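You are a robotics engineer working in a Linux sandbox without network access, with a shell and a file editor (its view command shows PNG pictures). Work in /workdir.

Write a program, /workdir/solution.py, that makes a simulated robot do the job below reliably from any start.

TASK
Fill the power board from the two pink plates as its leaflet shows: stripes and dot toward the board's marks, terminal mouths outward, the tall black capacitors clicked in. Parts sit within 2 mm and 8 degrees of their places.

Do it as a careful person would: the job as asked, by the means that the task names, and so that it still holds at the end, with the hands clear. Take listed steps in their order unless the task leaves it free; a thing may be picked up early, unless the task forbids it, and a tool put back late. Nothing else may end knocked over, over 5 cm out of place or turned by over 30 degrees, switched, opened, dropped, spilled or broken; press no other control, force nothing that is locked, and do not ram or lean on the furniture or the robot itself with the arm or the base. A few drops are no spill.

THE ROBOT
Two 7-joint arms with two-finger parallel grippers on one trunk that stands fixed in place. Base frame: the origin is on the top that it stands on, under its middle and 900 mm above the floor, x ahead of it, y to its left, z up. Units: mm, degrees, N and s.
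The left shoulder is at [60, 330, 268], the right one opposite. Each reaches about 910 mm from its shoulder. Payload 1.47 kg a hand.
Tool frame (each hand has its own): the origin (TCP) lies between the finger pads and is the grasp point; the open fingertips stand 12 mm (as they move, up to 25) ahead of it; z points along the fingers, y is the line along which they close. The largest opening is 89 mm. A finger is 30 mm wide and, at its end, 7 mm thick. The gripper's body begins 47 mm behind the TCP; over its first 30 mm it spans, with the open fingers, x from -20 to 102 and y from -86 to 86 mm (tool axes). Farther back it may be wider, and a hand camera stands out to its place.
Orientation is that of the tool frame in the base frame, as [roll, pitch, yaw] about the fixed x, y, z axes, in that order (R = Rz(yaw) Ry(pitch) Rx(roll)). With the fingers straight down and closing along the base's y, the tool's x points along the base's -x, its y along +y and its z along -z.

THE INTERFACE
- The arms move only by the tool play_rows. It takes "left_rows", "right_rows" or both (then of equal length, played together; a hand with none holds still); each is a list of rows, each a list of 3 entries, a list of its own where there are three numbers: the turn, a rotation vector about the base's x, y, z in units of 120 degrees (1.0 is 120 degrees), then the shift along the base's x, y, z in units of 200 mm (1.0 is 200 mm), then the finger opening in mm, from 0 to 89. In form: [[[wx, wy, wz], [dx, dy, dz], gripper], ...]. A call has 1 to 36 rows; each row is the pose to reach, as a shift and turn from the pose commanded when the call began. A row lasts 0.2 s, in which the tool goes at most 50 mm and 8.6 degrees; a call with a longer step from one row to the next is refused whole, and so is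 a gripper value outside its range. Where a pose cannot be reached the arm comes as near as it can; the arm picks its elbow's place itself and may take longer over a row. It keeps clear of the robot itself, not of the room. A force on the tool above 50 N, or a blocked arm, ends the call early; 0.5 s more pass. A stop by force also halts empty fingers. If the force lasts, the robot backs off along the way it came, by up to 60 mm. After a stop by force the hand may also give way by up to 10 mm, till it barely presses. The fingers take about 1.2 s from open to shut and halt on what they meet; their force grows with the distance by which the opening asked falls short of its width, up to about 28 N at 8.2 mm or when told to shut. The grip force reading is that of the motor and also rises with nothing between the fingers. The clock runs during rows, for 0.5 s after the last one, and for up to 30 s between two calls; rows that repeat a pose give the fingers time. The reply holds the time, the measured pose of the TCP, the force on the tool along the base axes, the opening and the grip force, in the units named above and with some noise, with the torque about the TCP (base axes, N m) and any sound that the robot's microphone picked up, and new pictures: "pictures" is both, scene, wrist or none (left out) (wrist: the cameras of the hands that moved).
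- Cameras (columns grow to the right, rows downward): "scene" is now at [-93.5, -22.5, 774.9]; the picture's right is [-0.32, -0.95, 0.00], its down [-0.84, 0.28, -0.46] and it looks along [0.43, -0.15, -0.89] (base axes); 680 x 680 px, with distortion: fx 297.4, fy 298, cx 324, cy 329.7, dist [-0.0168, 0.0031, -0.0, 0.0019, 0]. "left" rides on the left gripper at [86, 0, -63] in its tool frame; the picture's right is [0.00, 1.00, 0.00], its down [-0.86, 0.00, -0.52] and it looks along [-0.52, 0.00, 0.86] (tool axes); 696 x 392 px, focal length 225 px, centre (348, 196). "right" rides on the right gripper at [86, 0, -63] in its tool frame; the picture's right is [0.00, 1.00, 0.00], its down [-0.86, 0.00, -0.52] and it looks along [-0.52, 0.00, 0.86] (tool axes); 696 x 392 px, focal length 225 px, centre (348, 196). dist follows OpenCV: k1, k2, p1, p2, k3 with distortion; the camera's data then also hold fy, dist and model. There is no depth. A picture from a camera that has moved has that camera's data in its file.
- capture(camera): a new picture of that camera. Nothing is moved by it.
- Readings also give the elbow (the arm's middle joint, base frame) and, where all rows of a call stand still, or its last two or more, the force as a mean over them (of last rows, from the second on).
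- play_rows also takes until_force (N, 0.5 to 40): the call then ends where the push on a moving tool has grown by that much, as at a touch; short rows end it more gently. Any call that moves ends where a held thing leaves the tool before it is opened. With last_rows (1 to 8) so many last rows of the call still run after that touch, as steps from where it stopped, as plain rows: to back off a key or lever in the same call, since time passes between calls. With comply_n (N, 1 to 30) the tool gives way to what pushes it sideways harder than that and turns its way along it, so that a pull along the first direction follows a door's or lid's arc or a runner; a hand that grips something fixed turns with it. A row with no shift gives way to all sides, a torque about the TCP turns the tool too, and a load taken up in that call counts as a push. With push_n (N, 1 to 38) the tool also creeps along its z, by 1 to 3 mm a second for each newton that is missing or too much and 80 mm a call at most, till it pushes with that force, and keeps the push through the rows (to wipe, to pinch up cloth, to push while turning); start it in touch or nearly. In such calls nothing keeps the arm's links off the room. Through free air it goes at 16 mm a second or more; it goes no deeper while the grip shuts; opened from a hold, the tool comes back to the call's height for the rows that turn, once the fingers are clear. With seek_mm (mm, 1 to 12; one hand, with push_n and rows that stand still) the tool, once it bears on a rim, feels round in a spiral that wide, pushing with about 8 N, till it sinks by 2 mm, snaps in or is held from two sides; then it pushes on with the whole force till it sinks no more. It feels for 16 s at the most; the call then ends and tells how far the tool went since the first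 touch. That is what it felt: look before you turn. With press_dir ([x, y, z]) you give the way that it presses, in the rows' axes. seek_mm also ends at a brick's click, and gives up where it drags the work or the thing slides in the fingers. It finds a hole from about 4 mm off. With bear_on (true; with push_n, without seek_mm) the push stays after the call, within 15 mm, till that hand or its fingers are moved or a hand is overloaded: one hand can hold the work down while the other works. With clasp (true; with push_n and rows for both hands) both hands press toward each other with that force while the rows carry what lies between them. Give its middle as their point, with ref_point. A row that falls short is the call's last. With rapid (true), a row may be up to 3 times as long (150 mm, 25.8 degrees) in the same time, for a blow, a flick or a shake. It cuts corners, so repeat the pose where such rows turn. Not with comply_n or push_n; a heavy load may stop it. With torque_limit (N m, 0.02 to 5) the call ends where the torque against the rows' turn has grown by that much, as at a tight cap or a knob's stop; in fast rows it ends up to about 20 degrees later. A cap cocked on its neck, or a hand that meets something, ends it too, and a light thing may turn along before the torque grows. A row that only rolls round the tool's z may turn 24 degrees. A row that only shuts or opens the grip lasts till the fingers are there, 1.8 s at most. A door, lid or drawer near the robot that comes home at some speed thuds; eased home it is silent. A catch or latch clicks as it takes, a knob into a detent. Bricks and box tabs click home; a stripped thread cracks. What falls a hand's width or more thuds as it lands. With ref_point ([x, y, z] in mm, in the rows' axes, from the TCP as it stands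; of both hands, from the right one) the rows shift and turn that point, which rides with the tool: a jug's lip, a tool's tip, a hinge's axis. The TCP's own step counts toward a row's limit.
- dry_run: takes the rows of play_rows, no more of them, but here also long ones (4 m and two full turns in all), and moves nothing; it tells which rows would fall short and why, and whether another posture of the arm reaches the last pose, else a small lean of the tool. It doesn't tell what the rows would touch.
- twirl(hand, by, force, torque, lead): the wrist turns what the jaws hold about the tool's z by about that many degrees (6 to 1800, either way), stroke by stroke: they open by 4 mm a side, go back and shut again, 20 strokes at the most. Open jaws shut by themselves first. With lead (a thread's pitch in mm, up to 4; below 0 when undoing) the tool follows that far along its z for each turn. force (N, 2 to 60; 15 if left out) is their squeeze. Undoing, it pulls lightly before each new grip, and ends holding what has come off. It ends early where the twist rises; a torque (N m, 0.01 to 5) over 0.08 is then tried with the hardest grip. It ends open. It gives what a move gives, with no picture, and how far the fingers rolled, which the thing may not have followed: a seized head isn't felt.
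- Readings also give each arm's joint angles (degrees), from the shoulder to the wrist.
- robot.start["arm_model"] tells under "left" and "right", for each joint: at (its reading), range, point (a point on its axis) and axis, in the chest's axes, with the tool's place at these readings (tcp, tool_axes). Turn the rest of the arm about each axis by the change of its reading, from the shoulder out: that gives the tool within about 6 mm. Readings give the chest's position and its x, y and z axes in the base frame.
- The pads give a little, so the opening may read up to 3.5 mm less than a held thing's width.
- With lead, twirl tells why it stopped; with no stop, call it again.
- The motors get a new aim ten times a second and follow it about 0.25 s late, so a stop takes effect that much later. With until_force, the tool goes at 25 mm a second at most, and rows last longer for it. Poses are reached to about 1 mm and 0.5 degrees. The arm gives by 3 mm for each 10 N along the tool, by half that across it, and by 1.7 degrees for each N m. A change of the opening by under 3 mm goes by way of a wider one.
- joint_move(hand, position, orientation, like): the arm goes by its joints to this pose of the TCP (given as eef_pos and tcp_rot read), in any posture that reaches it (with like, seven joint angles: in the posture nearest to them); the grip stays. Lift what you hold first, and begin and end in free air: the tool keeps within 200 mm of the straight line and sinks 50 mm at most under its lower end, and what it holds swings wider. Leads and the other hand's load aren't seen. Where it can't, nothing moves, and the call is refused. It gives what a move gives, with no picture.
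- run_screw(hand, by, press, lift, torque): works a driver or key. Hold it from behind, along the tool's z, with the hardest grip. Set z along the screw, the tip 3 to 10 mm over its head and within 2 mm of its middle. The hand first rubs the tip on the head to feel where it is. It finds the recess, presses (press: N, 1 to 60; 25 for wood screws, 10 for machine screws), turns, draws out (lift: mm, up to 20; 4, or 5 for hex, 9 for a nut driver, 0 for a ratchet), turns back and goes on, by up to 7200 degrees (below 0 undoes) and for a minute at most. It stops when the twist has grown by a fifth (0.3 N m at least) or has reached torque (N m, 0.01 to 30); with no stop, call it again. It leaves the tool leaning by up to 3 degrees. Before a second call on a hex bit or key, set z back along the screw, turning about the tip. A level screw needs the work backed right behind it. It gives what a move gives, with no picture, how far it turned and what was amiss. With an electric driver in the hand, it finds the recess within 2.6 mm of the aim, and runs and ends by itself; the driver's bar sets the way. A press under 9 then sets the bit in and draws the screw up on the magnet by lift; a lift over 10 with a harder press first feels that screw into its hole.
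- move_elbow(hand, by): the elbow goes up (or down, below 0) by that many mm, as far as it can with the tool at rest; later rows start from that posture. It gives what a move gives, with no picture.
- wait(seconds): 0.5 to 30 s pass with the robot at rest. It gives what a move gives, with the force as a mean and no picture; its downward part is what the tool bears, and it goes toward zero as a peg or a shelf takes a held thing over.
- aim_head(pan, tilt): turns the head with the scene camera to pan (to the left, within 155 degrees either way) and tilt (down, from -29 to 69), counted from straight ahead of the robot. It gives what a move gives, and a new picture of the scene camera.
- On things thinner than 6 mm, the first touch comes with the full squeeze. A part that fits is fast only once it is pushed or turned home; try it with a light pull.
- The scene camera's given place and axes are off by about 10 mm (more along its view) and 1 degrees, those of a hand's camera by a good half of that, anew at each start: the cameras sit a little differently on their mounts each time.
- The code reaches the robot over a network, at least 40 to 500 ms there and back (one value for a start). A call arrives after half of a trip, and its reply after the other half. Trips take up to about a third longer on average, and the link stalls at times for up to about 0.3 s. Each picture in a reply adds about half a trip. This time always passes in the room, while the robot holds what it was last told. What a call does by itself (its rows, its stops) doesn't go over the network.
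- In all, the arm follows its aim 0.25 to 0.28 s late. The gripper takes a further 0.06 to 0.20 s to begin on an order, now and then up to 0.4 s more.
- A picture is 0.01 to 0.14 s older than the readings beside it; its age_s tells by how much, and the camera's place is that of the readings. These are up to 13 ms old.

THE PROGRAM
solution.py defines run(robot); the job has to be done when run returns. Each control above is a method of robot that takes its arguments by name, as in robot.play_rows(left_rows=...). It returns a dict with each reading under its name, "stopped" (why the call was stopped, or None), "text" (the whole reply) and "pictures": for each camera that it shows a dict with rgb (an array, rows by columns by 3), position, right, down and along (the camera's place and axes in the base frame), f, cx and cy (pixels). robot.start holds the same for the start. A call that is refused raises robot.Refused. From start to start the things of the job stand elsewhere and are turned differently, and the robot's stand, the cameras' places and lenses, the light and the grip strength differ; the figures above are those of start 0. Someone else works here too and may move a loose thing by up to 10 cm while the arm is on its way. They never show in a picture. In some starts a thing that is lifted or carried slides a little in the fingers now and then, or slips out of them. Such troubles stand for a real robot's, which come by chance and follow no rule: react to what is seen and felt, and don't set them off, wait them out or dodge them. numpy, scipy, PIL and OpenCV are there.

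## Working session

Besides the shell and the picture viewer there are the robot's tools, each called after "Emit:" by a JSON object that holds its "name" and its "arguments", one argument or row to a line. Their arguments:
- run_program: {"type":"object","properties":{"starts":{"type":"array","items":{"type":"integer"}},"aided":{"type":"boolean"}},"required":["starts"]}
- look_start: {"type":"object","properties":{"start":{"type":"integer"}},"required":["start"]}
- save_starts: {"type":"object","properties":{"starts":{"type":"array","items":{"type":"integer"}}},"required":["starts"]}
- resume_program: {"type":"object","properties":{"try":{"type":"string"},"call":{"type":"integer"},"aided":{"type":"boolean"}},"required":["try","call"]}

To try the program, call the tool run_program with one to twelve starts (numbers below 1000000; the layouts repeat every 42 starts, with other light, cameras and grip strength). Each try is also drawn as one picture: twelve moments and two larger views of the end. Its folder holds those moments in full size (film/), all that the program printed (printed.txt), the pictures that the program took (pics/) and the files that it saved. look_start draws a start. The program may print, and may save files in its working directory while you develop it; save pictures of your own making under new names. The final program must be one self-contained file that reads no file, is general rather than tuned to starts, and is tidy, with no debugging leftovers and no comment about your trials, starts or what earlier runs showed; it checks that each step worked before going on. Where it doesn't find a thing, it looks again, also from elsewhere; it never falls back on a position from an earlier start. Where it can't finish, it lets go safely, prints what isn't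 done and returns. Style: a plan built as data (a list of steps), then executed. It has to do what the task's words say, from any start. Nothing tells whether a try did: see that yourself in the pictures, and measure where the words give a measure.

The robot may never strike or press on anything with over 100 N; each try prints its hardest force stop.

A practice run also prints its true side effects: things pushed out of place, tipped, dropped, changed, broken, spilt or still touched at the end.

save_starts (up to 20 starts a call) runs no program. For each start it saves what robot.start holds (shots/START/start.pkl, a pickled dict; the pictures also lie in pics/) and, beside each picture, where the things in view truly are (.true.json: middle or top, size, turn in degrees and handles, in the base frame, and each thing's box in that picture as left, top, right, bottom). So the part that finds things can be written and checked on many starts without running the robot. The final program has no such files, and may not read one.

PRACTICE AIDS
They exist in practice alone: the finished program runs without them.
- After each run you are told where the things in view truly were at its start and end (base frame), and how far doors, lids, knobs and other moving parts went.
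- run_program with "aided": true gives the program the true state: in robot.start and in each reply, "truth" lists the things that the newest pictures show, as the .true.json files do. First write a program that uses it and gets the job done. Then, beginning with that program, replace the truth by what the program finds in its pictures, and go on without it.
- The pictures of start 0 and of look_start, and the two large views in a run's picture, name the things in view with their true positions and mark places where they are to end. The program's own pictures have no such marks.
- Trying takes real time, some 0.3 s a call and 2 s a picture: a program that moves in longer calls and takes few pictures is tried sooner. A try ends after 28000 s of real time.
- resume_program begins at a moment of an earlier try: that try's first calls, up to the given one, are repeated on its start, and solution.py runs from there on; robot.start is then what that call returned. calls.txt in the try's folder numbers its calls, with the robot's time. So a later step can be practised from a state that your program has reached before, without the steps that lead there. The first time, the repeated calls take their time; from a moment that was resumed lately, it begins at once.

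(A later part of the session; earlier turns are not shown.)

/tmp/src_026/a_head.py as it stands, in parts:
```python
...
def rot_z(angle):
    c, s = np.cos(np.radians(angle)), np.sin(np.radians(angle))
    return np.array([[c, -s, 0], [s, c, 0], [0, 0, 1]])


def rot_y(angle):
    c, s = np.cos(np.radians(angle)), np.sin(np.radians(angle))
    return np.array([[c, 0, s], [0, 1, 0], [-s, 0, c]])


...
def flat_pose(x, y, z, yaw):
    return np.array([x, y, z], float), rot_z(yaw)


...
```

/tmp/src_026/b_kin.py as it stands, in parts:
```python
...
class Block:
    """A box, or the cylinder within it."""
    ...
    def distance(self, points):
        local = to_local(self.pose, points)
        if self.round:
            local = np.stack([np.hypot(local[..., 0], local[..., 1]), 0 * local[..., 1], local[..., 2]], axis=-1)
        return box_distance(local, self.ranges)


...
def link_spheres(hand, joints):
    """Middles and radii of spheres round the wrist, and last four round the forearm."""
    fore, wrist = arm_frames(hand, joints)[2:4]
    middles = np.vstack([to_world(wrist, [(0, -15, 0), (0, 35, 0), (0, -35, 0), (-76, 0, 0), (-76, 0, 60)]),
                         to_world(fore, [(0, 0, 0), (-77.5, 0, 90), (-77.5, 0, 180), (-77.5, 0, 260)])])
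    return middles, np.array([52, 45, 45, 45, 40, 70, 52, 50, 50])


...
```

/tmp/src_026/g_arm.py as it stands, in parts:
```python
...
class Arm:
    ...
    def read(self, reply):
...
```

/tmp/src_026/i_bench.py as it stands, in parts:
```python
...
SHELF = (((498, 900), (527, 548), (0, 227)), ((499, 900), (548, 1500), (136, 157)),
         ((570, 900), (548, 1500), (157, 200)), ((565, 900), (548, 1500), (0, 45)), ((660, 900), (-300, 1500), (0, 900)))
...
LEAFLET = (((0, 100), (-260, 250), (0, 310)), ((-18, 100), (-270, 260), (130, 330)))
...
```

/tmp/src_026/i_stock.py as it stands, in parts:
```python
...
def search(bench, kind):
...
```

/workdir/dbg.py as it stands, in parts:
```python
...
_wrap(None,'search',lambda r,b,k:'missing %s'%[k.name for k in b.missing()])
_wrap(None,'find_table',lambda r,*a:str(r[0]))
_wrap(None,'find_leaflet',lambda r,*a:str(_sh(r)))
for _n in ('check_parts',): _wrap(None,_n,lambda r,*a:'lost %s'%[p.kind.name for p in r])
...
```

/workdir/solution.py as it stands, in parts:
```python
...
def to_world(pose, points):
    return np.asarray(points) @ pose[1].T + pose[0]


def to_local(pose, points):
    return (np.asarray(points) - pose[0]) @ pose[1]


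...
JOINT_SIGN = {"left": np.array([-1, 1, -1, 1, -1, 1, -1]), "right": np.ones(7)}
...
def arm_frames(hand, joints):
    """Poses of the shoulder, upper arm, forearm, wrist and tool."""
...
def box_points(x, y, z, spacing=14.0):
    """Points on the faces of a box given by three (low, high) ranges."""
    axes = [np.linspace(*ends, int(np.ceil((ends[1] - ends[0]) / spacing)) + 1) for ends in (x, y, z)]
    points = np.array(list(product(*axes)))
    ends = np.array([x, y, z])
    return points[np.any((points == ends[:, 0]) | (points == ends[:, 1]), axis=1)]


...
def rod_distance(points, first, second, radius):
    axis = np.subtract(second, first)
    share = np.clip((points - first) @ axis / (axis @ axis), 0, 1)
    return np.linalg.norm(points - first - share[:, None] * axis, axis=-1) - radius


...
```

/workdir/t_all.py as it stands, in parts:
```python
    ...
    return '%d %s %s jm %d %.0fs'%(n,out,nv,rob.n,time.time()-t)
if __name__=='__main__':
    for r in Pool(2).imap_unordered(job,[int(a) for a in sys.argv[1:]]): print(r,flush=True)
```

```bash
cd /workdir && cp solution_026.bak solution.py; grep -n -E "^==|^!!|^####|blocked|leant|recognise|let_go|give_up" runs/027_start387/log.txt | sed -n '/ON PINS output/,$p' | cut -c1-250 | head -90
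```

```text
410:#### ON PINS output relay 5.6
424:  recognise output relay 3 [ 264. -251.   19.] q 1.29 (array([ 265.6, -252.6,   34.4]), 'up', array([ 0.03, -0.09, -1.  ]), np.False_) [([265.0, -253.0, 32.0], 0)]
431:  recognise output relay 6 [ 266. -253.   19.] q 1.39 (array([ 264.6, -252.6,   34.5]), 'up', array([ 0.01,  0.  , -1.  ]), np.True_) [([265.0, -253.0, 32.0], 0)]
433:  let_go place None off [0. 0. 0. 0. 0. 0.] (13.6s)
435:== output relay right from [ 264.64 -252.47   44.67  179.84   -0.52  -81.29] to [ 331.71 -140.33   37.39  179.84  -76.    -99.84] tool [ 267. -267.   48. -180.  -59.   98.] -> [-180.   16.   80.] cost 9.3
476:  recognise output relay 3 [ 330. -150.   19.] q 1.46 (array([ 330.9, -145.4,   32.5]), 'up', array([ 1.  ,  0.01, -0.  ]), np.True_) [([330.0, -149.0, 33.0], 90)]
478:  let_go place None off [0. 0. 0. 0. 0. 0.] (5.8s)
480:== output relay right from [ 329.19 -155.43   32.52  102.9   -89.54  157.39] to [ 264.35 -251.03   18.81    0.      0.    -80.87] tool [ 335. -123.   48. -179.  -60. -100.] -> [180.  30. -81.] cost 18.2
495:    . r 577.1 [ 335.2 -120.1   64.1] q [  -2   72   74  102  -58  128 -161] F [ 1.  -0.6  0.1] g 20.9 0.0  {'the right forearm leant on something, up to 28 N': ''}
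496:!! glide Trouble the right arm did not arrive (it fell short)
497:  give_up done (0.0s)
498:    . r 578.2 [ 334.8 -120.6   64.1] q [  -1   70   72  102  -58  127 -161] F [-0.2  0.2  0.2] g 20.9 0.1  {'the right forearm leant on something, up to 31 N': ''}
501:#### take stock after a trouble
541:  recognise output relay 3 [ 331. -146.   19.] q 1.27 (array([ 330.7, -146.4,   33.2]), 'up', array([ 1.  ,  0.01, -0.02]), np.True_) [([330.0, -149.0, 33.0], 90)]
544:#### set the output relay at (22, -28)
546:== output relay right from [ 328.94 -156.38   33.39  150.58  -88.59  109.68] to [ 263.96 -250.89   18.84    0.      0.    -80.83] tool [ 334. -124.   53. -179.  -46. -100.] -> [180.  45. -81.] cost 18.4
572:!! call NoWay the right arm refused (it found no way there; nothing moved)
599:  recognise output relay 3 [ 264. -251.   19.] q 1.40 (array([ 265.2, -249.8,   29.5]), 'up', array([-0.04, -0.07, -1.  ]), np.False_) [([264.0, -251.0, 26.0], 0)]
606:  recognise output relay 6 [ 265. -250.   19.] q 1.40 (array([ 264.5, -250.4,   29.3]), 'up', array([-0.01,  0.  ,  1.  ]), np.False_) [([264.0, -251.0, 26.0], 0)]
609:  let_go place None off [0. 0. 0. 0. 0. 0.] (17.1s)
610:#### set the output relay at (76, -28)
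612:== output relay right from [ 293.5  -506.42   11.99    0.     -0.01  -94.31] to [ 272.65 -304.8    18.93    0.      0.    -80.9 ] tool [ 294. -506.   40.  180.    0.   86.] -> [180.   0.  99.] cost 2.1
654:  let_go place (76, -28) off [-0.25 -0.04  0.    0.    0.   -0.67] (0.5s)
655:#### set the filter capacitor at (-4, 8)
657:== filter capacitor right from [ 343.97 -478.33   12.     -0.01    0.01   84.13] to [ 295.68 -219.07   19.09    0.      0.    -81.02] tool [ 344. -478.   42.  180.    0.   84.] -> [180.   0. -81.] cost 2.7
688:#### ON PINS filter capacitor 6.1
707:  recognise filter capacitor 3 [ 296. -219.   19.] q 1.36 (array([ 313.9, -214.4,   27.3]), 'up', array([-0.55,  0.83,  0.03]), np.True_) [([311.0, -215.0, 26.0], 90)]
709:  let_go place None off [0. 0. 0. 0. 0. 0.] (8.3s)
711:== filter capacitor left from [ 301.89 -216.18   26.89   87.61   33.56   96.75] to [ 295.8  -219.36   18.87    0.      0.    -80.96] tool [ 336. -211.   49. -180.  -48. -172.] -> [180.  40.  43.] cost 12.5
718:    . l 880.6 [ 337.1 -215.    79.1] q [  37   61   21   59   22   87 -125] F [0.2 0.7 0.2] g 23.7 0.1 stopped in row 5 (left hand): the arm was blocked (forearm on something outside); the commanded pose is now the measured one {'the left forearm
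719:!! glide Trouble the left arm did not arrive (stopped in row 5 (left hand): the arm was blocked (forearm on something outside); the commanded pose is now the measured one)
720:  give_up done (0.0s)
724:#### take stock after a trouble
759:  recognise filter capacitor 3 [ 314. -215.   19.] q 1.40 (array([ 313.9, -214.9,   27.1]), 'up', array([-0.11, -0.99,  0.  ]), np.True_) [([311.0, -215.0, 26.0], 90)]
762:#### set the filter capacitor at (-4, 8)
764:== filter capacitor left from [ 301.92 -216.81   27.14  -89.94    6.41  -80.5 ] to [ 170.74  -42.1     7.9   -89.99    6.41 -130.  ] tool [ 317. -214.   52.  180.   -0.    9.] -> [180.  -0. -40.] cost 1.7
798:!! travel NoWay the left arm has no free way
802:  recognise filter capacitor 3 [180. -50.   0.] q 0.82 (array([177.6, -52.3,   7.5]), 'up', array([0.83, 0.55, 0.01]), np.True_) [([175.0, -51.0, 8.0], 90)]
809:!! travel NoWay the left arm has no free way
810:!! travel NoWay the left arm has no free way
814:  recognise filter capacitor 6 [178. -52.   0.] q 0.81 (array([177.4, -52.4,   7.7]), 'up', array([ 0.94,  0.35, -0.  ]), np.True_) [([175.0, -51.0, 8.0], 90)]
816:!! let_go Trouble the filter capacitor did not stay as it was put
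817:  give_up done (0.0s)
821:#### take stock after a trouble
865:!! travel NoWay the left arm has no free way
869:  recognise filter capacitor 3 [180. -50.   0.] q 1.57 (array([177.1, -52.2,   8.4]), 'up', array([-0.69,  0.72, -0.04]), np.True_) [([175.0, -51.0, 8.0], 90)]
872:#### set the filter capacitor at (-4, 8)
874:== filter capacitor right from [167.49 -44.7    8.87  92.83  43.46  53.59] to [ 343.97 -478.33   12.     -0.01    0.01   84.13] tool [189. -61.  32. 180.  27. -38.] -> [180. -65.  38.] cost 15.2
924:  recognise filter capacitor 3 [ 344. -478.   12.] q 1.55 (array([ 330.3, -488.4,   19.6]), 'up', array([ 0.13,  0.99, -0.01]), np.True_) [([332.0, -486.0, 19.0], 90)]
926:  let_go place None off [0. 0. 0. 0. 0. 0.] (10.4s)
928:== filter capacitor right from [ 338.16 -479.08   19.72   90.39   -7.75  -40.5 ] to [ 332.21 -251.97   26.54   90.09   -7.75 -170.01] tool [ 332. -486.   44.  180.    0. -130.] -> [180.   0. 100.] cost 3.8
962:  recognise filter capacitor 3 [ 330. -240.   19.] q 1.42 (array([ 325.1, -241.1,   26.2]), 'up', array([-0.47,  0.88, -0.02]), np.True_) [([326.0, -244.0, 26.0], 90)]
964:  let_go place None off [0. 0. 0. 0. 0. 0.] (5.9s)
966:== filter capacitor right from [ 326.66 -253.2    26.46   91.38   27.83 -172.44] to [ 296.22 -218.85   18.6     0.      0.    -80.9 ] tool [ 323. -220.   44. -180.  -66.  -83.] -> [180.  25.  37.] cost 16.9
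993:!! call NoWay the right arm refused (it found no way there; nothing moved)
994:!! call NoWay the right arm refused (it found no way there; nothing moved)
1040:  recognise filter capacitor 3 [ 296. -219.   19.] q 1.50 (array([ 292.2, -224.1,   26.6]), 'up', array([ 0.13, -0.99, -0.01]), np.True_) [([290.0, -226.0, 26.0], 90)]
1042:  let_go place None off [0. 0. 0. 0. 0. 0.] (7.5s)
1044:== filter capacitor right from [ 282.72 -231.79   26.77  -90.84   -7.29  -50.22] to [ 343.97 -478.33   12.      0.01   -0.01  -95.87] tool [ 305. -213.   51.  180.   36.   40.] -> [180. -55.   1.] cost 18.9
1055:    . r 1432.6 [ 306.7 -214.2   63.7] q [  76   63  -67  112 -142  -79  128] F [-0.5 -0.2 -1.1] g 19.7 0.1 stopped in row 5 (right hand): the arm was blocked (forearm on something outside); the commanded pose is now the measured one {'the right 
1056:!! glide Trouble the right arm did not arrive (stopped in row 5 (right hand): the arm was blocked (forearm on something outside); the commanded pose is now the measured one)
1057:  give_up done (0.0s)
1058:    . r 1433.7 [ 306.6 -214.    63.8] q [  76   62  -67  112 -142  -79  128] F [0.  0.  0.5] g 19.7 0.0  {'the right forearm leant on something, up to 6 N': ''}
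1059:    . r 1435.2 [ 306.7 -213.6   74.6] q [  76   62  -68  112 -144  -80  128] F [-0.5 -0.2 -0.1] g 19.7 0.1  {'the right forearm leant on something, up to 7 N': ''}
1061:#### take stock after a trouble
1098:  recognise filter capacitor 3 [ 292. -224.   19.] q 1.50 (array([ 292. , -223.9,   26.7]), 'up', array([ 0.15, -0.99, -0.01]), np.True_) [([290.0, -226.0, 26.0], 90)]
1101:#### set the filter capacitor at (-4, 8)
1103:== filter capacitor left from [ 282.57 -231.58   26.83  -90.77   -8.78  -50.01] to [ 300.71 -252.32   18.77    0.      0.     98.98] tool [ 306. -212.   49.  180.   41.   40.] -> [-180.  -50. -162.] cost 19.1
1110:    . l 1509.8 [ 306.4 -211.6   59.3] q [  9  55  54 102  -1  40  89] F [ 0.6 -0.8  0.4] g 20.7 0.0  {'the left forearm leant on something, up to 15 N': ''}
1117:    . l 1516.4 [ 305.7 -212.7   79.5] q [  8  52  56 102   0  42  89] F [-0.3  0.  -0.7] g 15.4 28.0  {'the left forearm leant on something, up to 5 N': ''}
1121:    . l 1520.1 [ 290.4 -209.7  182. ] q [12 40 53 95 14 61 44] F [-0.1  0.4 -0.3] g 15.4 28.1  {'the left forearm leant on something, up to 11 N': ''}
1127:    . l 1528.4 [ 326.1 -252.    75. ] q [  42   62   15   58   33   83 -120] F [-1.   0.1  0.3] g 15.4 27.6 stopped in row 3 (left hand): the arm was blocked (forearm on something outside); the commanded pose is now the measured one {'the left f
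1128:!! glide Trouble the left arm did not arrive (stopped in row 3 (left hand): the arm was blocked (forearm on something outside); the commanded pose is now the measured one)
1138:    . l 1546.2 [ 305.4 -212.2   60.8] q [  8  55  56 103  -3  40  92] F [0.2 0.1 0.8] g 15.4 27.8  {'the left forearm leant on something, up to 18 N': ''}
1139:    . l 1549.3 [ 305.8 -212.1   48.7] q [  8  56  55 103  -4  39  91] F [0.  0.  0.3] g 15.4 27.9 stopped in row 11 (left hand): the force on the tool changed by as much as was asked; the commanded pose now lies on the row's line, as far along a
1152:  recognise filter capacitor 3 [ 292. -224.   19.] q 1.48 (array([ 291.4, -225. ,   26.7]), 'up', array([ 0.11, -0.99, -0.  ]), np.True_) [([289.0, -227.0, 26.0], 90)]
1154:  let_go place None off [0. 0. 0. 0. 0. 0.] (6.1s)
1155:  give_up done (9.8s)
1157:#### take stock after a trouble
1192:  recognise filter capacitor 3 [ 291. -225.   19.] q 1.44 (array([ 291.5, -224.8,   27.4]), 'up', array([ 0.14, -0.99,  0.01]), np.True_) [([289.0, -227.0, 26.0], 90)]
1195:#### set the filter capacitor at (-4, 8)
1197:== filter capacitor left from [ 282.37 -232.78   27.27  -89.49   -7.94  -48.51] to [ 300.87 -251.65   18.99    0.      0.     98.98] tool [ 304. -213.   50.  180.   40.   42.] -> [-180.  -50. -163.] cost 16.7
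1218:!! hover_over NoWay there is no room for the hand at the filter capacitor
1240:  recognise filter capacitor 3 [ 292. -225.   19.] q 1.44 (array([ 289.1, -225.5,   27.1]), 'up', array([ 0.26, -0.97,  0.01]), np.True_) [([287.0, -228.0, 26.0], 90)]
1242:  let_go place None off [0. 0. 0. 0. 0. 0.] (6.8s)
1243:  give_up done (6.9s)
1245:#### set the filter capacitor at (-4, 8)
1247:== filter capacitor left from [ 280.05 -233.69   26.94  -89.38  -15.04  -47.67] to [ 306.02 -284.25   18.99    0.      0.     98.98] tool [ 302. -213.   50.  180.   39.   42.] -> [ 180.  -50. -156.] cost 17.0
1270:    . l 1751.5 [ 326.2 -276.5   91.2] q [  35   63   31   60   22   75 -111] F [-0.4  0.8 -0.9] g 15.9 28.1  {'the left forearm leant on something, up to 16 N': ''}
1274:    . l 1753.6 [ 329.  -279.7   90.6] q [  35   64   31   60   22   74 -112] F [ 0.3 -0.1 -0.7] g 15.9 28.0 stopped in row 2 (left hand): the arm was blocked (forearm on something outside); the commanded pose is now the measured one {'the left f
```

```bash
cd /workdir && sed -n 95,299p src/b_kin.py
```

```text
def finger_boxes(opening):
    """Ranges in the tool frame that the two fingers fill, from their tips back."""
    tip, gap = fingertip_reach(opening), opening / 2
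    pieces = ((0, 7, 9, 0), (0, 14, 42, 9), (0, 28, 58, 42), (0, 51, 85, 58))
    return [((-15.5, 15.5), tuple(sorted((side * (gap + inner), side * (gap + outer)))), (tip - back, tip - front))
            for inner, outer, back, front in pieces for side in (1, -1)]


HAND_BODY = np.vstack([box_points((-22, 22), (-50, 50), (-80, -47)),
                       box_points((-37, 37), (-50, 50), (-160, -110)),
                       box_points((-59, -30), (-18, 18), (-127, -82)),
                       box_points((72, 100), (-18, 18), (-100, -55)),
                       box_points((100, 112), (-18, 18), (-100, -70))])


@lru_cache(maxsize=None)
def finger_points(opening):
    return np.vstack([box_points(*ranges, spacing=6.0 if k < 4 else 14.0)
                      for k, ranges in enumerate(finger_boxes(opening))])


def box_distance(points, ranges):
    x, y, z = (np.abs(points[..., axis] - (low + high) / 2) - (high - low) / 2 for axis, (low, high) in enumerate(ranges))
    outside = np.sqrt(np.maximum(x, 0) ** 2 + np.maximum(y, 0) ** 2 + np.maximum(z, 0) ** 2)
    return outside + np.minimum(np.maximum(np.maximum(x, y), z), 0)


def rod_distance(points, first, second, radius):
    axis = np.subtract(second, first)
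    share = np.clip((points - first) @ axis / (axis @ axis), 0, 1)
    return np.linalg.norm(points - first - share[:, None] * axis, axis=-1) - radius


@dataclass
class Block:
    """A box, or the cylinder within it."""
    pose: tuple
    ranges: tuple
    round: bool = False

    def distance(self, points):
        local = to_local(self.pose, points)
        if self.round:
            local = np.stack([np.hypot(local[..., 0], local[..., 1]), 0 * local[..., 1], local[..., 2]], axis=-1)
        return box_distance(local, self.ranges)


def gap(blocks, points):
    """The least distance from any of the blocks, for each set of points; more than 10 mm counts as 10."""
    low, high = (np.array([end(points[..., axis]) for axis in range(3)]) for end in (np.min, np.max))
    middle, reach = (low + high) / 2, length(high - low) / 2 + 10
    gaps = [block.distance(points).min(axis=-1) for block in blocks if block.distance(middle) < reach]
    return np.min(gaps + [np.full(points.shape[:-2], 10.0)], axis=0)


def distance_from(blocks, points):
    return np.min([block.distance(points) for block in blocks], axis=0)


def hand_points(opening, load=None):
    return np.vstack([HAND_BODY, finger_points(round(opening))] + ([] if load is None else [load]))


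def link_spheres(hand, joints):
    """Middles and radii of spheres round the wrist, and last four round the forearm."""
    fore, wrist = arm_frames(hand, joints)[2:4]
    middles = np.vstack([to_world(wrist, [(0, -15, 0), (0, 35, 0), (0, -35, 0), (-76, 0, 0), (-76, 0, 60)]),
                         to_world(fore, [(0, 0, 0), (-77.5, 0, 90), (-77.5, 0, 180), (-77.5, 0, 260)])])
    return middles, np.array([52, 45, 45, 45, 40, 70, 52, 50, 50])


def body_rods(hand, joints):
    """Ends and radii of rods round an arm's column, shoulder and upper arm."""
    shoulder, upper = arm_frames(hand, joints)[:2]
    return [(shoulder[0] * (1, 1, 0), shoulder[0], 68), (shoulder[0], to_world(shoulder, Y * 70 * JOINT_SIGN[hand][0]), 68),
            (shoulder[0], to_world(upper, Z * 250), 66)]


OTHER_ARM = {"left": body_rods("right", PARKED["right"]), "right": body_rods("left", PARKED["left"])}


def arm_clearance(hand, joints, opening, load, furniture):
    """The least distance of the hand, its load and the forearm from furniture and from the robot's own body."""
    middles, radii = link_spheres(hand, joints)
    points = np.vstack([to_world(tool_pose(hand, joints), hand_points(opening, load)), middles])
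    radii = np.r_[np.zeros(len(points) - len(radii)), radii]
    near = np.min([distance_from(furniture, points)] + [rod_distance(points, *rod) - 6 for rod in OTHER_ARM[hand]], axis=0)
    near[:-4] = np.min([near[:-4]] + [rod_distance(points[:-4], *rod) for rod in body_rods(hand, joints)], axis=0)
    return (near - radii).min()


def link_gap(hand, joints, blocks):
    middles, radii = link_spheres(hand, joints)
    return (distance_from(blocks, middles) - radii).min()


TALLEST_THING = 60.0
BENCH_TOP = [Block(BASE, ((-300, 1000), (-1000, 1000), (-50, TALLEST_THING)))]
AIR_SPACE = ((60, 520), (-680, 560), (0, 560))
LEEWAY = 7.0


@dataclass
class Course:
    """An arm's moves by its joints, with the fingers' opening and its load's points, past furniture and over blocks."""
    hand: str
    opening: float
    load: np.ndarray
    furniture: list
    blocks: list

    def leeway(self, joints):
        points = to_world(tool_pose(self.hand, joints), hand_points(self.opening, self.load))
        low = points[points[:, 2] < max(TALLEST_THING + 30, points[:, 2].min() + 1)]
        return min(gap(self.blocks, low), link_gap(self.hand, joints, self.blocks),
                   arm_clearance(self.hand, joints, self.opening, self.load, self.furniture) - 5)

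    def is_free(self, start, goal):
        """Whether a direct move comes hardly nearer to anything than its ends are."""
        first, last = (self.leeway(joints) - 2.5 for joints in (start, goal))
        stretch = length(tool_pose(self.hand, goal)[0] - tool_pose(self.hand, start)[0])
        shares = np.linspace(0, 1, int(max(np.abs(goal - start).max() / 6, stretch / 14)) + 3)[1:-1]
        return all(self.leeway(start + share * (goal - start)) >= min(LEEWAY, first + 40 * share, last + 40 * (1 - share))
                   for share in sorted(shares, key=lambda share: abs(share - 0.5)))

    def by_ways(self, start, goal):
        """Postures near the direct way, higher or nearer to the bench's open middle, each with a cost."""
        heights = [tool_pose(self.hand, joints)[0][2] for joints in (start, goal)]
        for share in np.linspace(0, 1, 5):
            joints = start + share * (goal - start)
            place, rotation = tool_pose(self.hand, joints)
            place[2] = np.interp(share, (0, 1), heights)
            outward = (place - SHOULDER[self.hand]) * (1, 1, 0)
            outward *= 300 / length(outward) - 1
            ahead = X * (290 - place[0])
            for shift, rise in product((0 * Z, ahead / 2, ahead, outward / 3, outward), (3, 15, 40, 100, 190)):
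                via = follow(self.hand, joints, (place + shift + Z * rise, rotation))
                if via is not None and self.leeway(via) > LEEWAY:
                    yield via, 20 + (rise + length(shift) / 3) * (0.3 if self.load is None else 1)

    def route(self, start, goals):
        """Postures to pass on a free way to one of the first goals, or None."""
        for goal in islice(goals, 4):
            if stops := self.low_way(start, goal) or self.wander(start, goal):
                return stops
        return None

    def low_way(self, start, goal):
        """Postures to pass on a short, low and free way from one posture to another, or None."""
        if self.is_free(start, goal):
            return [goal]
        nodes, tolls = zip((start, 0), (goal, 0), *self.by_ways(start, goal))
        queue, reached = [(0.0, 0.0, [0])], set()
        while queue and len(reached) < 40:
            _, cost, path = heappop(queue)
            last = path[-1]
            if last in reached or (last and not self.is_free(nodes[path[-2]], nodes[last])):
                continue
            if last == 1:
                return [nodes[index] for index in path[1:]]
            reached.add(last)
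            for index in set(range(len(nodes))) - reached if len(path) < 5 else ():
                more = cost + tolls[index] + length(nodes[index] - nodes[last]) / 2
                heappush(queue, (more + 0.6 * length(goal - nodes[index]), more, path + [index]))
        return None

    def grow(self, tree, aim):
        """Add to a tree of ways a free step from its nearest posture toward the aim; gives the longer way, or None."""
        way = tree[np.argmin(np.linalg.norm([way[-1] - aim for way in tree], axis=1))]
        joints = way[-1] + (aim - way[-1]) * 30 / max(30, np.abs(aim - way[-1]).max())
        if (box_distance(tool_pose(self.hand, joints)[0], AIR_SPACE) < 0 and self.leeway(joints) > LEEWAY
                and self.is_free(way[-1], joints)):
            tree.append(way + [joints])
            return tree[-1]
        return None

    def wander(self, start, goal):
        """Postures to pass on a free way that is found by growing trees at random from both ends, or None."""
        random, trees = np.random.default_rng(0), ([[start]], [[goal]])
        for turn in range(1500):
            aim = start + random.uniform() * (goal - start) + random.normal(0, random.uniform(10, 70), 7)
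            one = self.grow(trees[turn % 2], aim.clip(JOINT_LOW + 4, JOINT_HIGH - 4))
            while one and (other := self.grow(trees[1 - turn % 2], one[-1])):
                if length(other[-1] - one[-1]) < 0.1:
                    return self.shortened(other + one[-2::-1] if turn % 2 else one + other[-2::-1])
        return None

    def shortened(self, way):
        """The postures of a free way, after its first, that cannot be left out."""
        last = next(k for k in range(len(way) - 1, 0, -1) if k == 1 or self.is_free(way[0], way[k]))
        return [way[last]] + (self.shortened(way[last:]) if way[last + 1:] else [])


def split_leg(hand, start, goal):
    """Cut a move by the joints into pieces in which the tool stays near a straight line."""
    places = np.array([tool_pose(hand, start + share * (goal - start))[0] for share in np.linspace(0, 1, 7)])
    stray = rod_distance(places, places[0], places[-1] + 1e-3, 0).max()
    sink = min(places[0, 2], places[-1, 2]) - places[:, 2].min()
    if stray < 90 and sink < 20 and np.abs(goal - start)[:6].max() < 120:
        return [goal]
    middle = (start + goal) / 2
    return split_leg(hand, start, middle) + split_leg(hand, middle, goal)
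```

```bash
cd /workdir && export OMP_NUM_THREADS=1 OPENBLAS_NUM_THREADS=1 && sed -n 1,50p src/b_kin.py; cat > leans.py <<'E'
import re,sys
from dev import *
def rows(r):
    L=open(r+'/log.txt').read().split('\n');num=lambda s:np.array(s.replace('[',' ').replace(']',' ').split(),float)
    tab=num([l for l in L if 'find_table' in l][-1].split('find_table')[1].split('(')[0]);lf=num([l for l in L if 'find_leaflet' in l][-1].split('find_leaflet')[1].split('(')[0])
    out=[]
    for i,l in enumerate(L):
        m=re.match(r'    \. (.) (\S+) (\[.*?\]) q (\[.*?\])',l)
        if m: out.append((i+1,'left' if m[1]=='l' else 'right',num(m[3]),num(m[4]),(re.search(r'the \w+ (\w+ ?\w*) leant on something, up to (\d+)',l) or [None])[0],'blocked' in l))
    return flat_pose(*tab,0),(lf[:3],rot_z(lf[5])@rot_y(30)),out
if __name__=='__main__':
  for r in sorted(glob.glob('runs/02[57]_*')):
    tab,lf,out=rows(r)
    for i,h,p,q,le,bl in out:
        if le or bl:
            M,R=link_spheres(h,q);F=[Block(tab,x) for x in SHELF]+[Block(lf,x) for x in LEAFLET];D=np.array([b.distance(M)-R for b in F]);k=np.unravel_index(D.argmin(),D.shape)
            print(r[-3:],i,h[0],p,le and le[9:].replace(' leant on something, up to',''),bl,'block',k[0],'sphere',k[1],'%.0f'%D.min(),'| per block',D.min(1).round().astype(int))
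E
python leans.py
```

```text
# ---------------------------------------------------------------- the arms' kinematics

SHOULDER = {"left": np.array([60.0, 330.0, 268.0]), "right": np.array([60.0, -330.0, 268.0])}
JOINT_SIGN = {"left": np.array([-1, 1, -1, 1, -1, 1, -1]), "right": np.ones(7)}
JOINT_LOW = np.array([-175, -116, -175, -3, -175, -95, -175.0])
JOINT_HIGH = np.array([175, 118, 175, 181, 175, 178, 175.0])
UPPER_ARM = np.array([52.5, 0, 293])
FOREARM = np.array([-77.5, 0, 342.5])
WRIST_TO_TCP = np.array([-76, 0, 246.7])
# The right arm works close to its own base, which it reaches only with the wrist turned over.
WRIST_ROLL = {"left": 0.0, "right": -158.0}
# While one arm works, the other waits in this posture.
PARKED = {"left": np.array([-33, -37, -2, 141, 0, 76, 56.0]), "right": np.array([-66, 8, 0, 112, -160, -66, 0.0])}


def arm_frames(hand, joints):
    """Poses of the shoulder, upper arm, forearm, wrist and tool."""
    q = np.asarray(joints) * JOINT_SIGN[hand]
    shoulder = SHOULDER[hand], rot_z(q[0])
    upper = SHOULDER[hand], shoulder[1] @ rot_y(q[1]) @ rot_z(q[2])
    fore = to_world(upper, UPPER_ARM), upper[1] @ rot_y(q[3])
    wrist = to_world(fore, FOREARM), fore[1] @ rot_z(q[4]) @ rot_y(q[5])
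    return shoulder, upper, fore, wrist, (to_world(wrist, WRIST_TO_TCP), wrist[1] @ rot_z(q[6] + 180))


def tool_pose(hand, joints):
    return arm_frames(hand, joints)[-1]


def turns_about(axis, angles):
    return Rotation.from_rotvec(np.outer(angles, axis), degrees=True).as_matrix()


def solve_joints(hand, pose, last_joints):
    """Rows of all joint angles within the ranges that reach the pose with the last joint at one of the given angles."""
    sign, q7 = JOINT_SIGN[hand], np.repeat(last_joints, 4)
    branch, side = np.resize([1, 1, -1, -1], len(q7)), np.resize([1, -1], len(q7))
    wrist = pose[1] @ turns_about(Z, -180 - q7 * sign[6])
    reach = (pose[0] - SHOULDER[hand]) @ wrist - WRIST_TO_TCP
    upper, fore = length(UPPER_ARM), length(FOREARM)
    bend = (np.sum(reach ** 2, axis=1) - upper ** 2 - fore ** 2) / (2 * upper * fore)
    q4 = np.degrees(np.arccos(bend.clip(-1, 1)) + np.arctan2(*UPPER_ARM[::2]) - np.arctan2(*FOREARM[::2]))
    span = turns_about(Y, -q4) @ UPPER_ARM + FOREARM
    ratio = span[:, 2] / np.hypot(reach[:, 0], reach[:, 2])
    q6 = np.degrees(branch * np.arccos(ratio.clip(-1, 1)) - np.arctan2(reach[:, 0], reach[:, 2]))
    bent = np.einsum("nij,nj->ni", turns_about(Y, q6), reach)
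    q5 = np.degrees(np.arctan2(span[:, 1], span[:, 0]) - np.arctan2(bent[:, 1], bent[:, 0]))
    arm = wrist @ turns_about(Y, -q6) @ turns_about(Z, -q5) @ turns_about(Y, -q4)
    q1, q2, q3 = np.degrees([np.arctan2(side * arm[:, 1, 2], side * arm[:, 0, 2]), side * np.arccos(arm[:, 2, 2].clip(-1, 1)),
                             np.arctan2(side * arm[:, 2, 1], -side * arm[:, 2, 0])])
297 1073 r [ 373.6 -296.7  101. ]  forearm 13 True block 6 sphere 2 -10 | per block [168 235 226 312  20   8 -10]
297 1123 r [ 372.4 -295.2   99.2]  forearm 5 False block 6 sphere 2 -10 | per block [168 235 226 311  20   8 -10]
383 717 l [ 340.3 -207.1   52.4] forearm 30 True block 0 sphere 1 8 | per block [  8  73  61 182  75  79  61]
383 1271 l [ 341.5 -228.8   50. ] forearm 22 False block 1 sphere 3 26 | per block [ 30  26  83 129 163 142 143]
383 1272 l [ 342.  -229.2   51.3] forearm 30 False block 1 sphere 3 26 | per block [ 30  26  83 129 163 142 143]
383 1276 l [ 338.4 -227.6   55.3] forearm 29 False block 1 sphere 3 31 | per block [ 34  31  87 139 165 151 148]
383 1495 r [ 373.1 -316.8  110.6]  forearm 6 False block 0 sphere 2 17 | per block [ 17  66  51 162  75  85  67]
383 1499 r [ 373.7 -318.6  105.2]  forearm 34 True block 0 sphere 2 17 | per block [ 17  63  50 157  75  82  64]
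383 1502 r [ 373.5 -319.3  105.7]  forearm 9 False block 0 sphere 2 21 | per block [ 21  68  54 162  74  82  64]
383 1504 r [ 373.6 -319.4  105.9]  forearm 19 False block 0 sphere 2 21 | per block [ 21  68  54 162  74  82  64]
383 1505 r [ 335.2 -209.8  183.8]  forearm 16 False block 4 sphere 0 62 | per block [ 82 155 116 265  62 130 112]
387 495 r [ 335.2 -120.1   64.1]  forearm 28 False block 0 sphere 8 26 | per block [ 26  41  63 153 144 165 145]
387 498 r [ 334.8 -120.6   64.1]  forearm 31 False block 0 sphere 8 28 | per block [ 28  40  64 150 145 167 146]
387 718 l [ 337.1 -215.    79.1] forearm 32 True block 0 sphere 1 10 | per block [ 10  75  48 178  49  49  31]
387 1055 r [ 306.7 -214.2   63.7]  forearm 30 True block 0 sphere 2 17 | per block [ 17  59  47 151  75  64  46]
387 1058 r [ 306.6 -214.    63.8]  forearm 6 False block 0 sphere 2 16 | per block [ 16  62  47 155  74  67  49]
387 1059 r [ 306.7 -213.6   74.6]  forearm 7 False block 0 sphere 2 20 | per block [ 20  68  52 161  73  68  50]
387 1110 l [ 306.4 -211.6   59.3] forearm 15 False block 0 sphere 1 2 | per block [  2  35  76 165 134 125 107]
387 1117 l [ 305.7 -212.7   79.5] forearm 5 False block 0 sphere 1 8 | per block [  8  60  85 190 136 142 124]
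387 1121 l [ 290.4 -209.7  182. ] forearm 11 False block 0 sphere 1 86 | per block [ 86 154 145 280 135 185 167]
387 1127 l [ 326.1 -252.    75. ] forearm 45 True block 0 sphere 1 19 | per block [ 19  73  59 172  60  51  33]
387 1138 l [ 305.4 -212.2   60.8] forearm 18 False block 0 sphere 1 7 | per block [  7  43  82 173 142 136 118]
387 1139 l [ 305.8 -212.1   48.7] forearm 18 False block 0 sphere 1 4 | per block [  4  33  77 162 138 127 109]
387 1270 l [ 326.2 -276.5   91.2] forearm 16 False block 0 sphere 1 26 | per block [ 26  82  69 181  68  66  48]
387 1274 l [ 329.  -279.7   90.6] forearm 40 True block 0 sphere 1 24 | per block [ 24  75  66 172  68  60  42]
387 1362 l [ 319.9 -215.6   88.9] forearm 13 False block 0 sphere 1 17 | per block [ 17  83  58 187  63  65  47]
387 1366 l [ 323.8 -221.4   87.2] forearm 42 True block 0 sphere 1 12 | per block [ 12  74  52 177  63  59  41]
387 1601 r [ 318.7 -237.3   63.6]  forearm 9 False block 0 sphere 2 15 | per block [ 15  49  39 134  58  42  24]
387 1606 r [ 319.8 -237.7   61.6]  forearm 22 False block 0 sphere 2 16 | per block [ 16  46  40 129  59  39  21]
387 1607 r [ 318.3 -237.9   58. ]  forearm 25 False block 0 sphere 2 16 | per block [ 16  46  40 129  59  39  21]
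387 1608 r [ 318.6 -238.6   57.9]  forearm 32 True block 0 sphere 2 16 | per block [ 16  46  40 129  59  39  21]
387 1609 r [ 318.7 -238.3   57.9]  forearm 7 False block 0 sphere 2 14 | per block [ 14  44  38 127  60  39  21]
387 1616 r [ 319.  -238.1   61.8]  forearm 4 False block 0 sphere 2 18 | per block [ 18  50  41 133  57  39  21]
387 1617 r [ 319.2 -238.4   57.9]  forearm 27 True block 0 sphere 2 18 | per block [ 18  50  41 133  57  39  21]
387 1618 r [ 321.8 -239.6   57.6]  forearm 27 True block 6 sphere 0 15 | per block [ 22  52  44 131  52  33  15]
387 1619 r [ 321.5 -239.4   57.6]  forearm 5 False block 6 sphere 0 15 | per block [ 19  49  42 129  53  33  15]
387 1626 r [ 320.6 -239.4   65.1]  forearm 15 True block 0 sphere 2 16 | per block [ 16  47  39 131  58  40  22]
387 1828 l [ 316.4 -213.1   51.9] forearm 19 False block 0 sphere 1 5 | per block [  5  67  72 177  88  74  56]
387 1830 l [ 316.2 -214.6   53.4] forearm 11 False block 0 sphere 1 5 | per block [  5  67  72 177  87  73  55]
387 1831 l [ 316.4 -212.7   63.8] forearm 13 False block 0 sphere 1 11 | per block [ 11  78  78 187  89  82  64]
```

View /workdir/runs/027_start387/film.png

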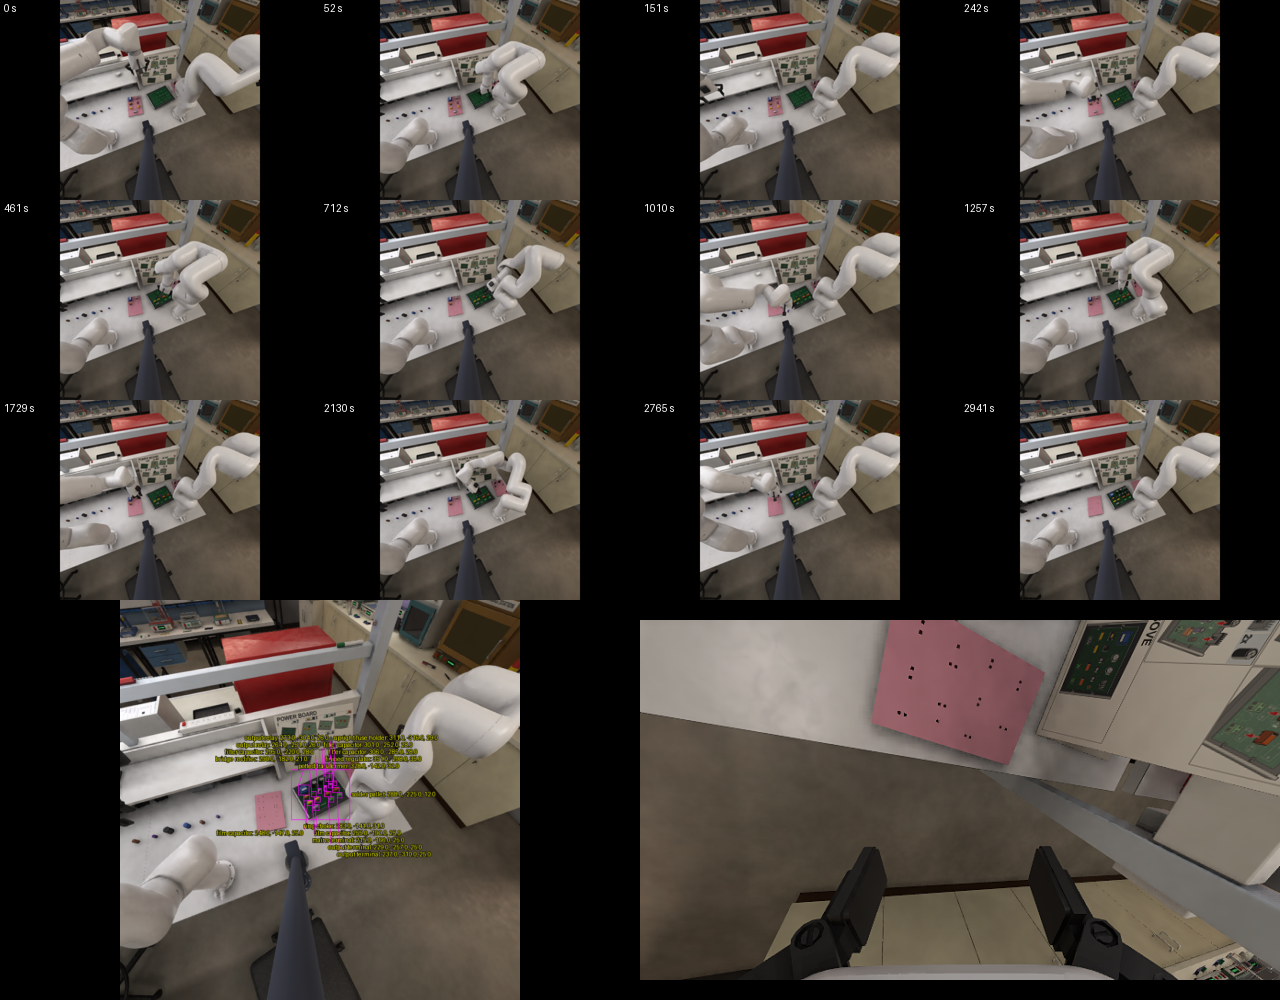

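```bash
cd /workdir && cmp solution.py solution_026.bak && export OMP_NUM_THREADS=1 OPENBLAS_NUM_THREADS=1 && cat > leans2.py <<'E'
from leans import *
def furn_points(tab,lf):
    P=[to_world(tab,box_points((498,640),(527,548),(100,227),spacing=5)),to_world(tab,box_points((499,560),(548,900),(136,157),spacing=5)),to_world(lf,box_points((0,4),(-260,250),(150,310),spacing=6))]
    return np.vstack(P),np.concatenate([[k]*len(p) for k,p in enumerate(P)])
def link5(h,q):
    f=arm_frames(h,q);return f[3][0],f[2][1]@rot_z(q[4]*JOINT_SIGN[h][4])
if __name__=='__main__':
  for r in sorted(glob.glob('runs/02[57]_*')):
    tab,lf,out=rows(r);P,K=furn_points(tab,lf)
    for i,h,p,q,le,bl in out:
        if le and (bl or int(le.split()[-1])>=15):
            L=to_local(link5(h,q),P);d=rod_distance(L,np.zeros(3),np.array([0,0,-140.]),0);k=d.argmin();f=arm_frames(h,q)
            print(r[-3:],i,h[0],le.split()[-1],'B' if bl else ' ','q5 %4d'%(q[4]*JOINT_SIGN[h][4]),'piece',K[k],'link5',L[k].round(),'d %.0f'%d[k],'fore',to_local(f[2],P[k]).round(),'W',f[3][0].round())
E
python leans2.py
```

```text
297 1073 r 13 B q5 -133 piece 2 link5 [ -1. -57.  53.] d 78 fore [-119.   39.  396.] W [ 526. -349.  301.]
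383 717 l 30 B q5  -29 piece 0 link5 [ 27.  78. -19.] d 82 fore [-17.  55. 324.] W [ 445. -124.  273.]
383 1271 l 22   q5   22 piece 1 link5 [ -66.   73. -153.] d 99 fore [-166.   43.  190.] W [314.  18. 125.]
383 1272 l 30   q5   22 piece 1 link5 [ -66.   73. -153.] d 99 fore [-166.   43.  190.] W [314.  18. 125.]
383 1276 l 29   q5   21 piece 1 link5 [ -67.   80. -149.] d 105 fore [-169.   51.  194.] W [310.  16. 134.]
383 1499 r 34 B q5 -159 piece 0 link5 [ 21. -75. -54.] d 78 fore [-124.   62.  288.] W [ 486. -138.  254.]
383 1504 r 19   q5 -161 piece 0 link5 [ 21. -81. -55.] d 84 fore [-124.   70.  287.] W [ 488. -142.  257.]
383 1505 r 16   q5 -164 piece 0 link5 [ -84. -109.   60.] d 150 fore [-27. 128. 403.] W [ 502. -120.  362.]
387 495 r 28   q5  -58 piece 0 link5 [ 35. -66. -71.] d 75 fore [-115.  -65.  272.] W [391.  47. 254.]
387 498 r 31   q5  -58 piece 0 link5 [ 38. -67. -71.] d 77 fore [-114.  -68.  272.] W [389.  48. 253.]
387 718 l 32 B q5  -22 piece 0 link5 [ 41.  68. -38.] d 79 fore [-14.  48. 304.] W [ 479. -123.  278.]
387 1055 r 30 B q5 -142 piece 0 link5 [  1. -81. -56.] d 81 fore [-128.   63.  287.] W [ 485. -146.  236.]
387 1110 l 15   q5    1 piece 0 link5 [-47.  48.  14.] d 69 fore [-126.   48.  356.] W [384. -52. 244.]
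387 1127 l 45 B q5  -33 piece 0 link5 [ 20.  76. -51.] d 79 fore [-20.  53. 291.] W [ 464. -139.  264.]
387 1138 l 18   q5    3 piece 0 link5 [-48.  58.  15.] d 77 fore [-128.   55.  358.] W [378. -53. 250.]
387 1139 l 18   q5    4 piece 0 link5 [-50.  49.   8.] d 71 fore [-131.   45.  351.] W [381. -49. 239.]
387 1270 l 16   q5  -22 piece 0 link5 [ 19.  81. -54.] d 83 fore [-29.  68. 289.] W [ 455. -142.  272.]
387 1274 l 40 B q5  -22 piece 0 link5 [ 14.  74. -57.] d 76 fore [-37.  64. 285.] W [ 455. -142.  262.]
387 1366 l 42 B q5  -19 piece 0 link5 [ 38.  68. -42.] d 78 fore [-19.  52. 301.] W [ 468. -126.  275.]
387 1606 r 22   q5 -154 piece 0 link5 [  8. -78. -72.] d 78 fore [-119.   67.  270.] W [ 503. -146.  214.]
387 1607 r 25   q5 -154 piece 0 link5 [  8. -78. -72.] d 78 fore [-119.   67.  270.] W [ 503. -146.  214.]
387 1608 r 32 B q5 -154 piece 0 link5 [  8. -78. -72.] d 78 fore [-119.   67.  270.] W [ 503. -146.  214.]
387 1617 r 27 B q5 -152 piece 0 link5 [  5. -80. -73.] d 80 fore [-119.   68.  269.] W [ 504. -147.  218.]
387 1618 r 27 B q5 -152 piece 0 link5 [  5. -81. -81.] d 81 fore [-120.   69.  261.] W [ 510. -151.  214.]
387 1626 r 15 B q5 -152 piece 0 link5 [  7. -76. -73.] d 76 fore [-119.   64.  270.] W [ 503. -145.  217.]
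387 1828 l 19   q5  -51 piece 0 link5 [-2. 85. -5.] d 85 fore [-13.  55. 338.] W [ 428. -126.  266.]
```

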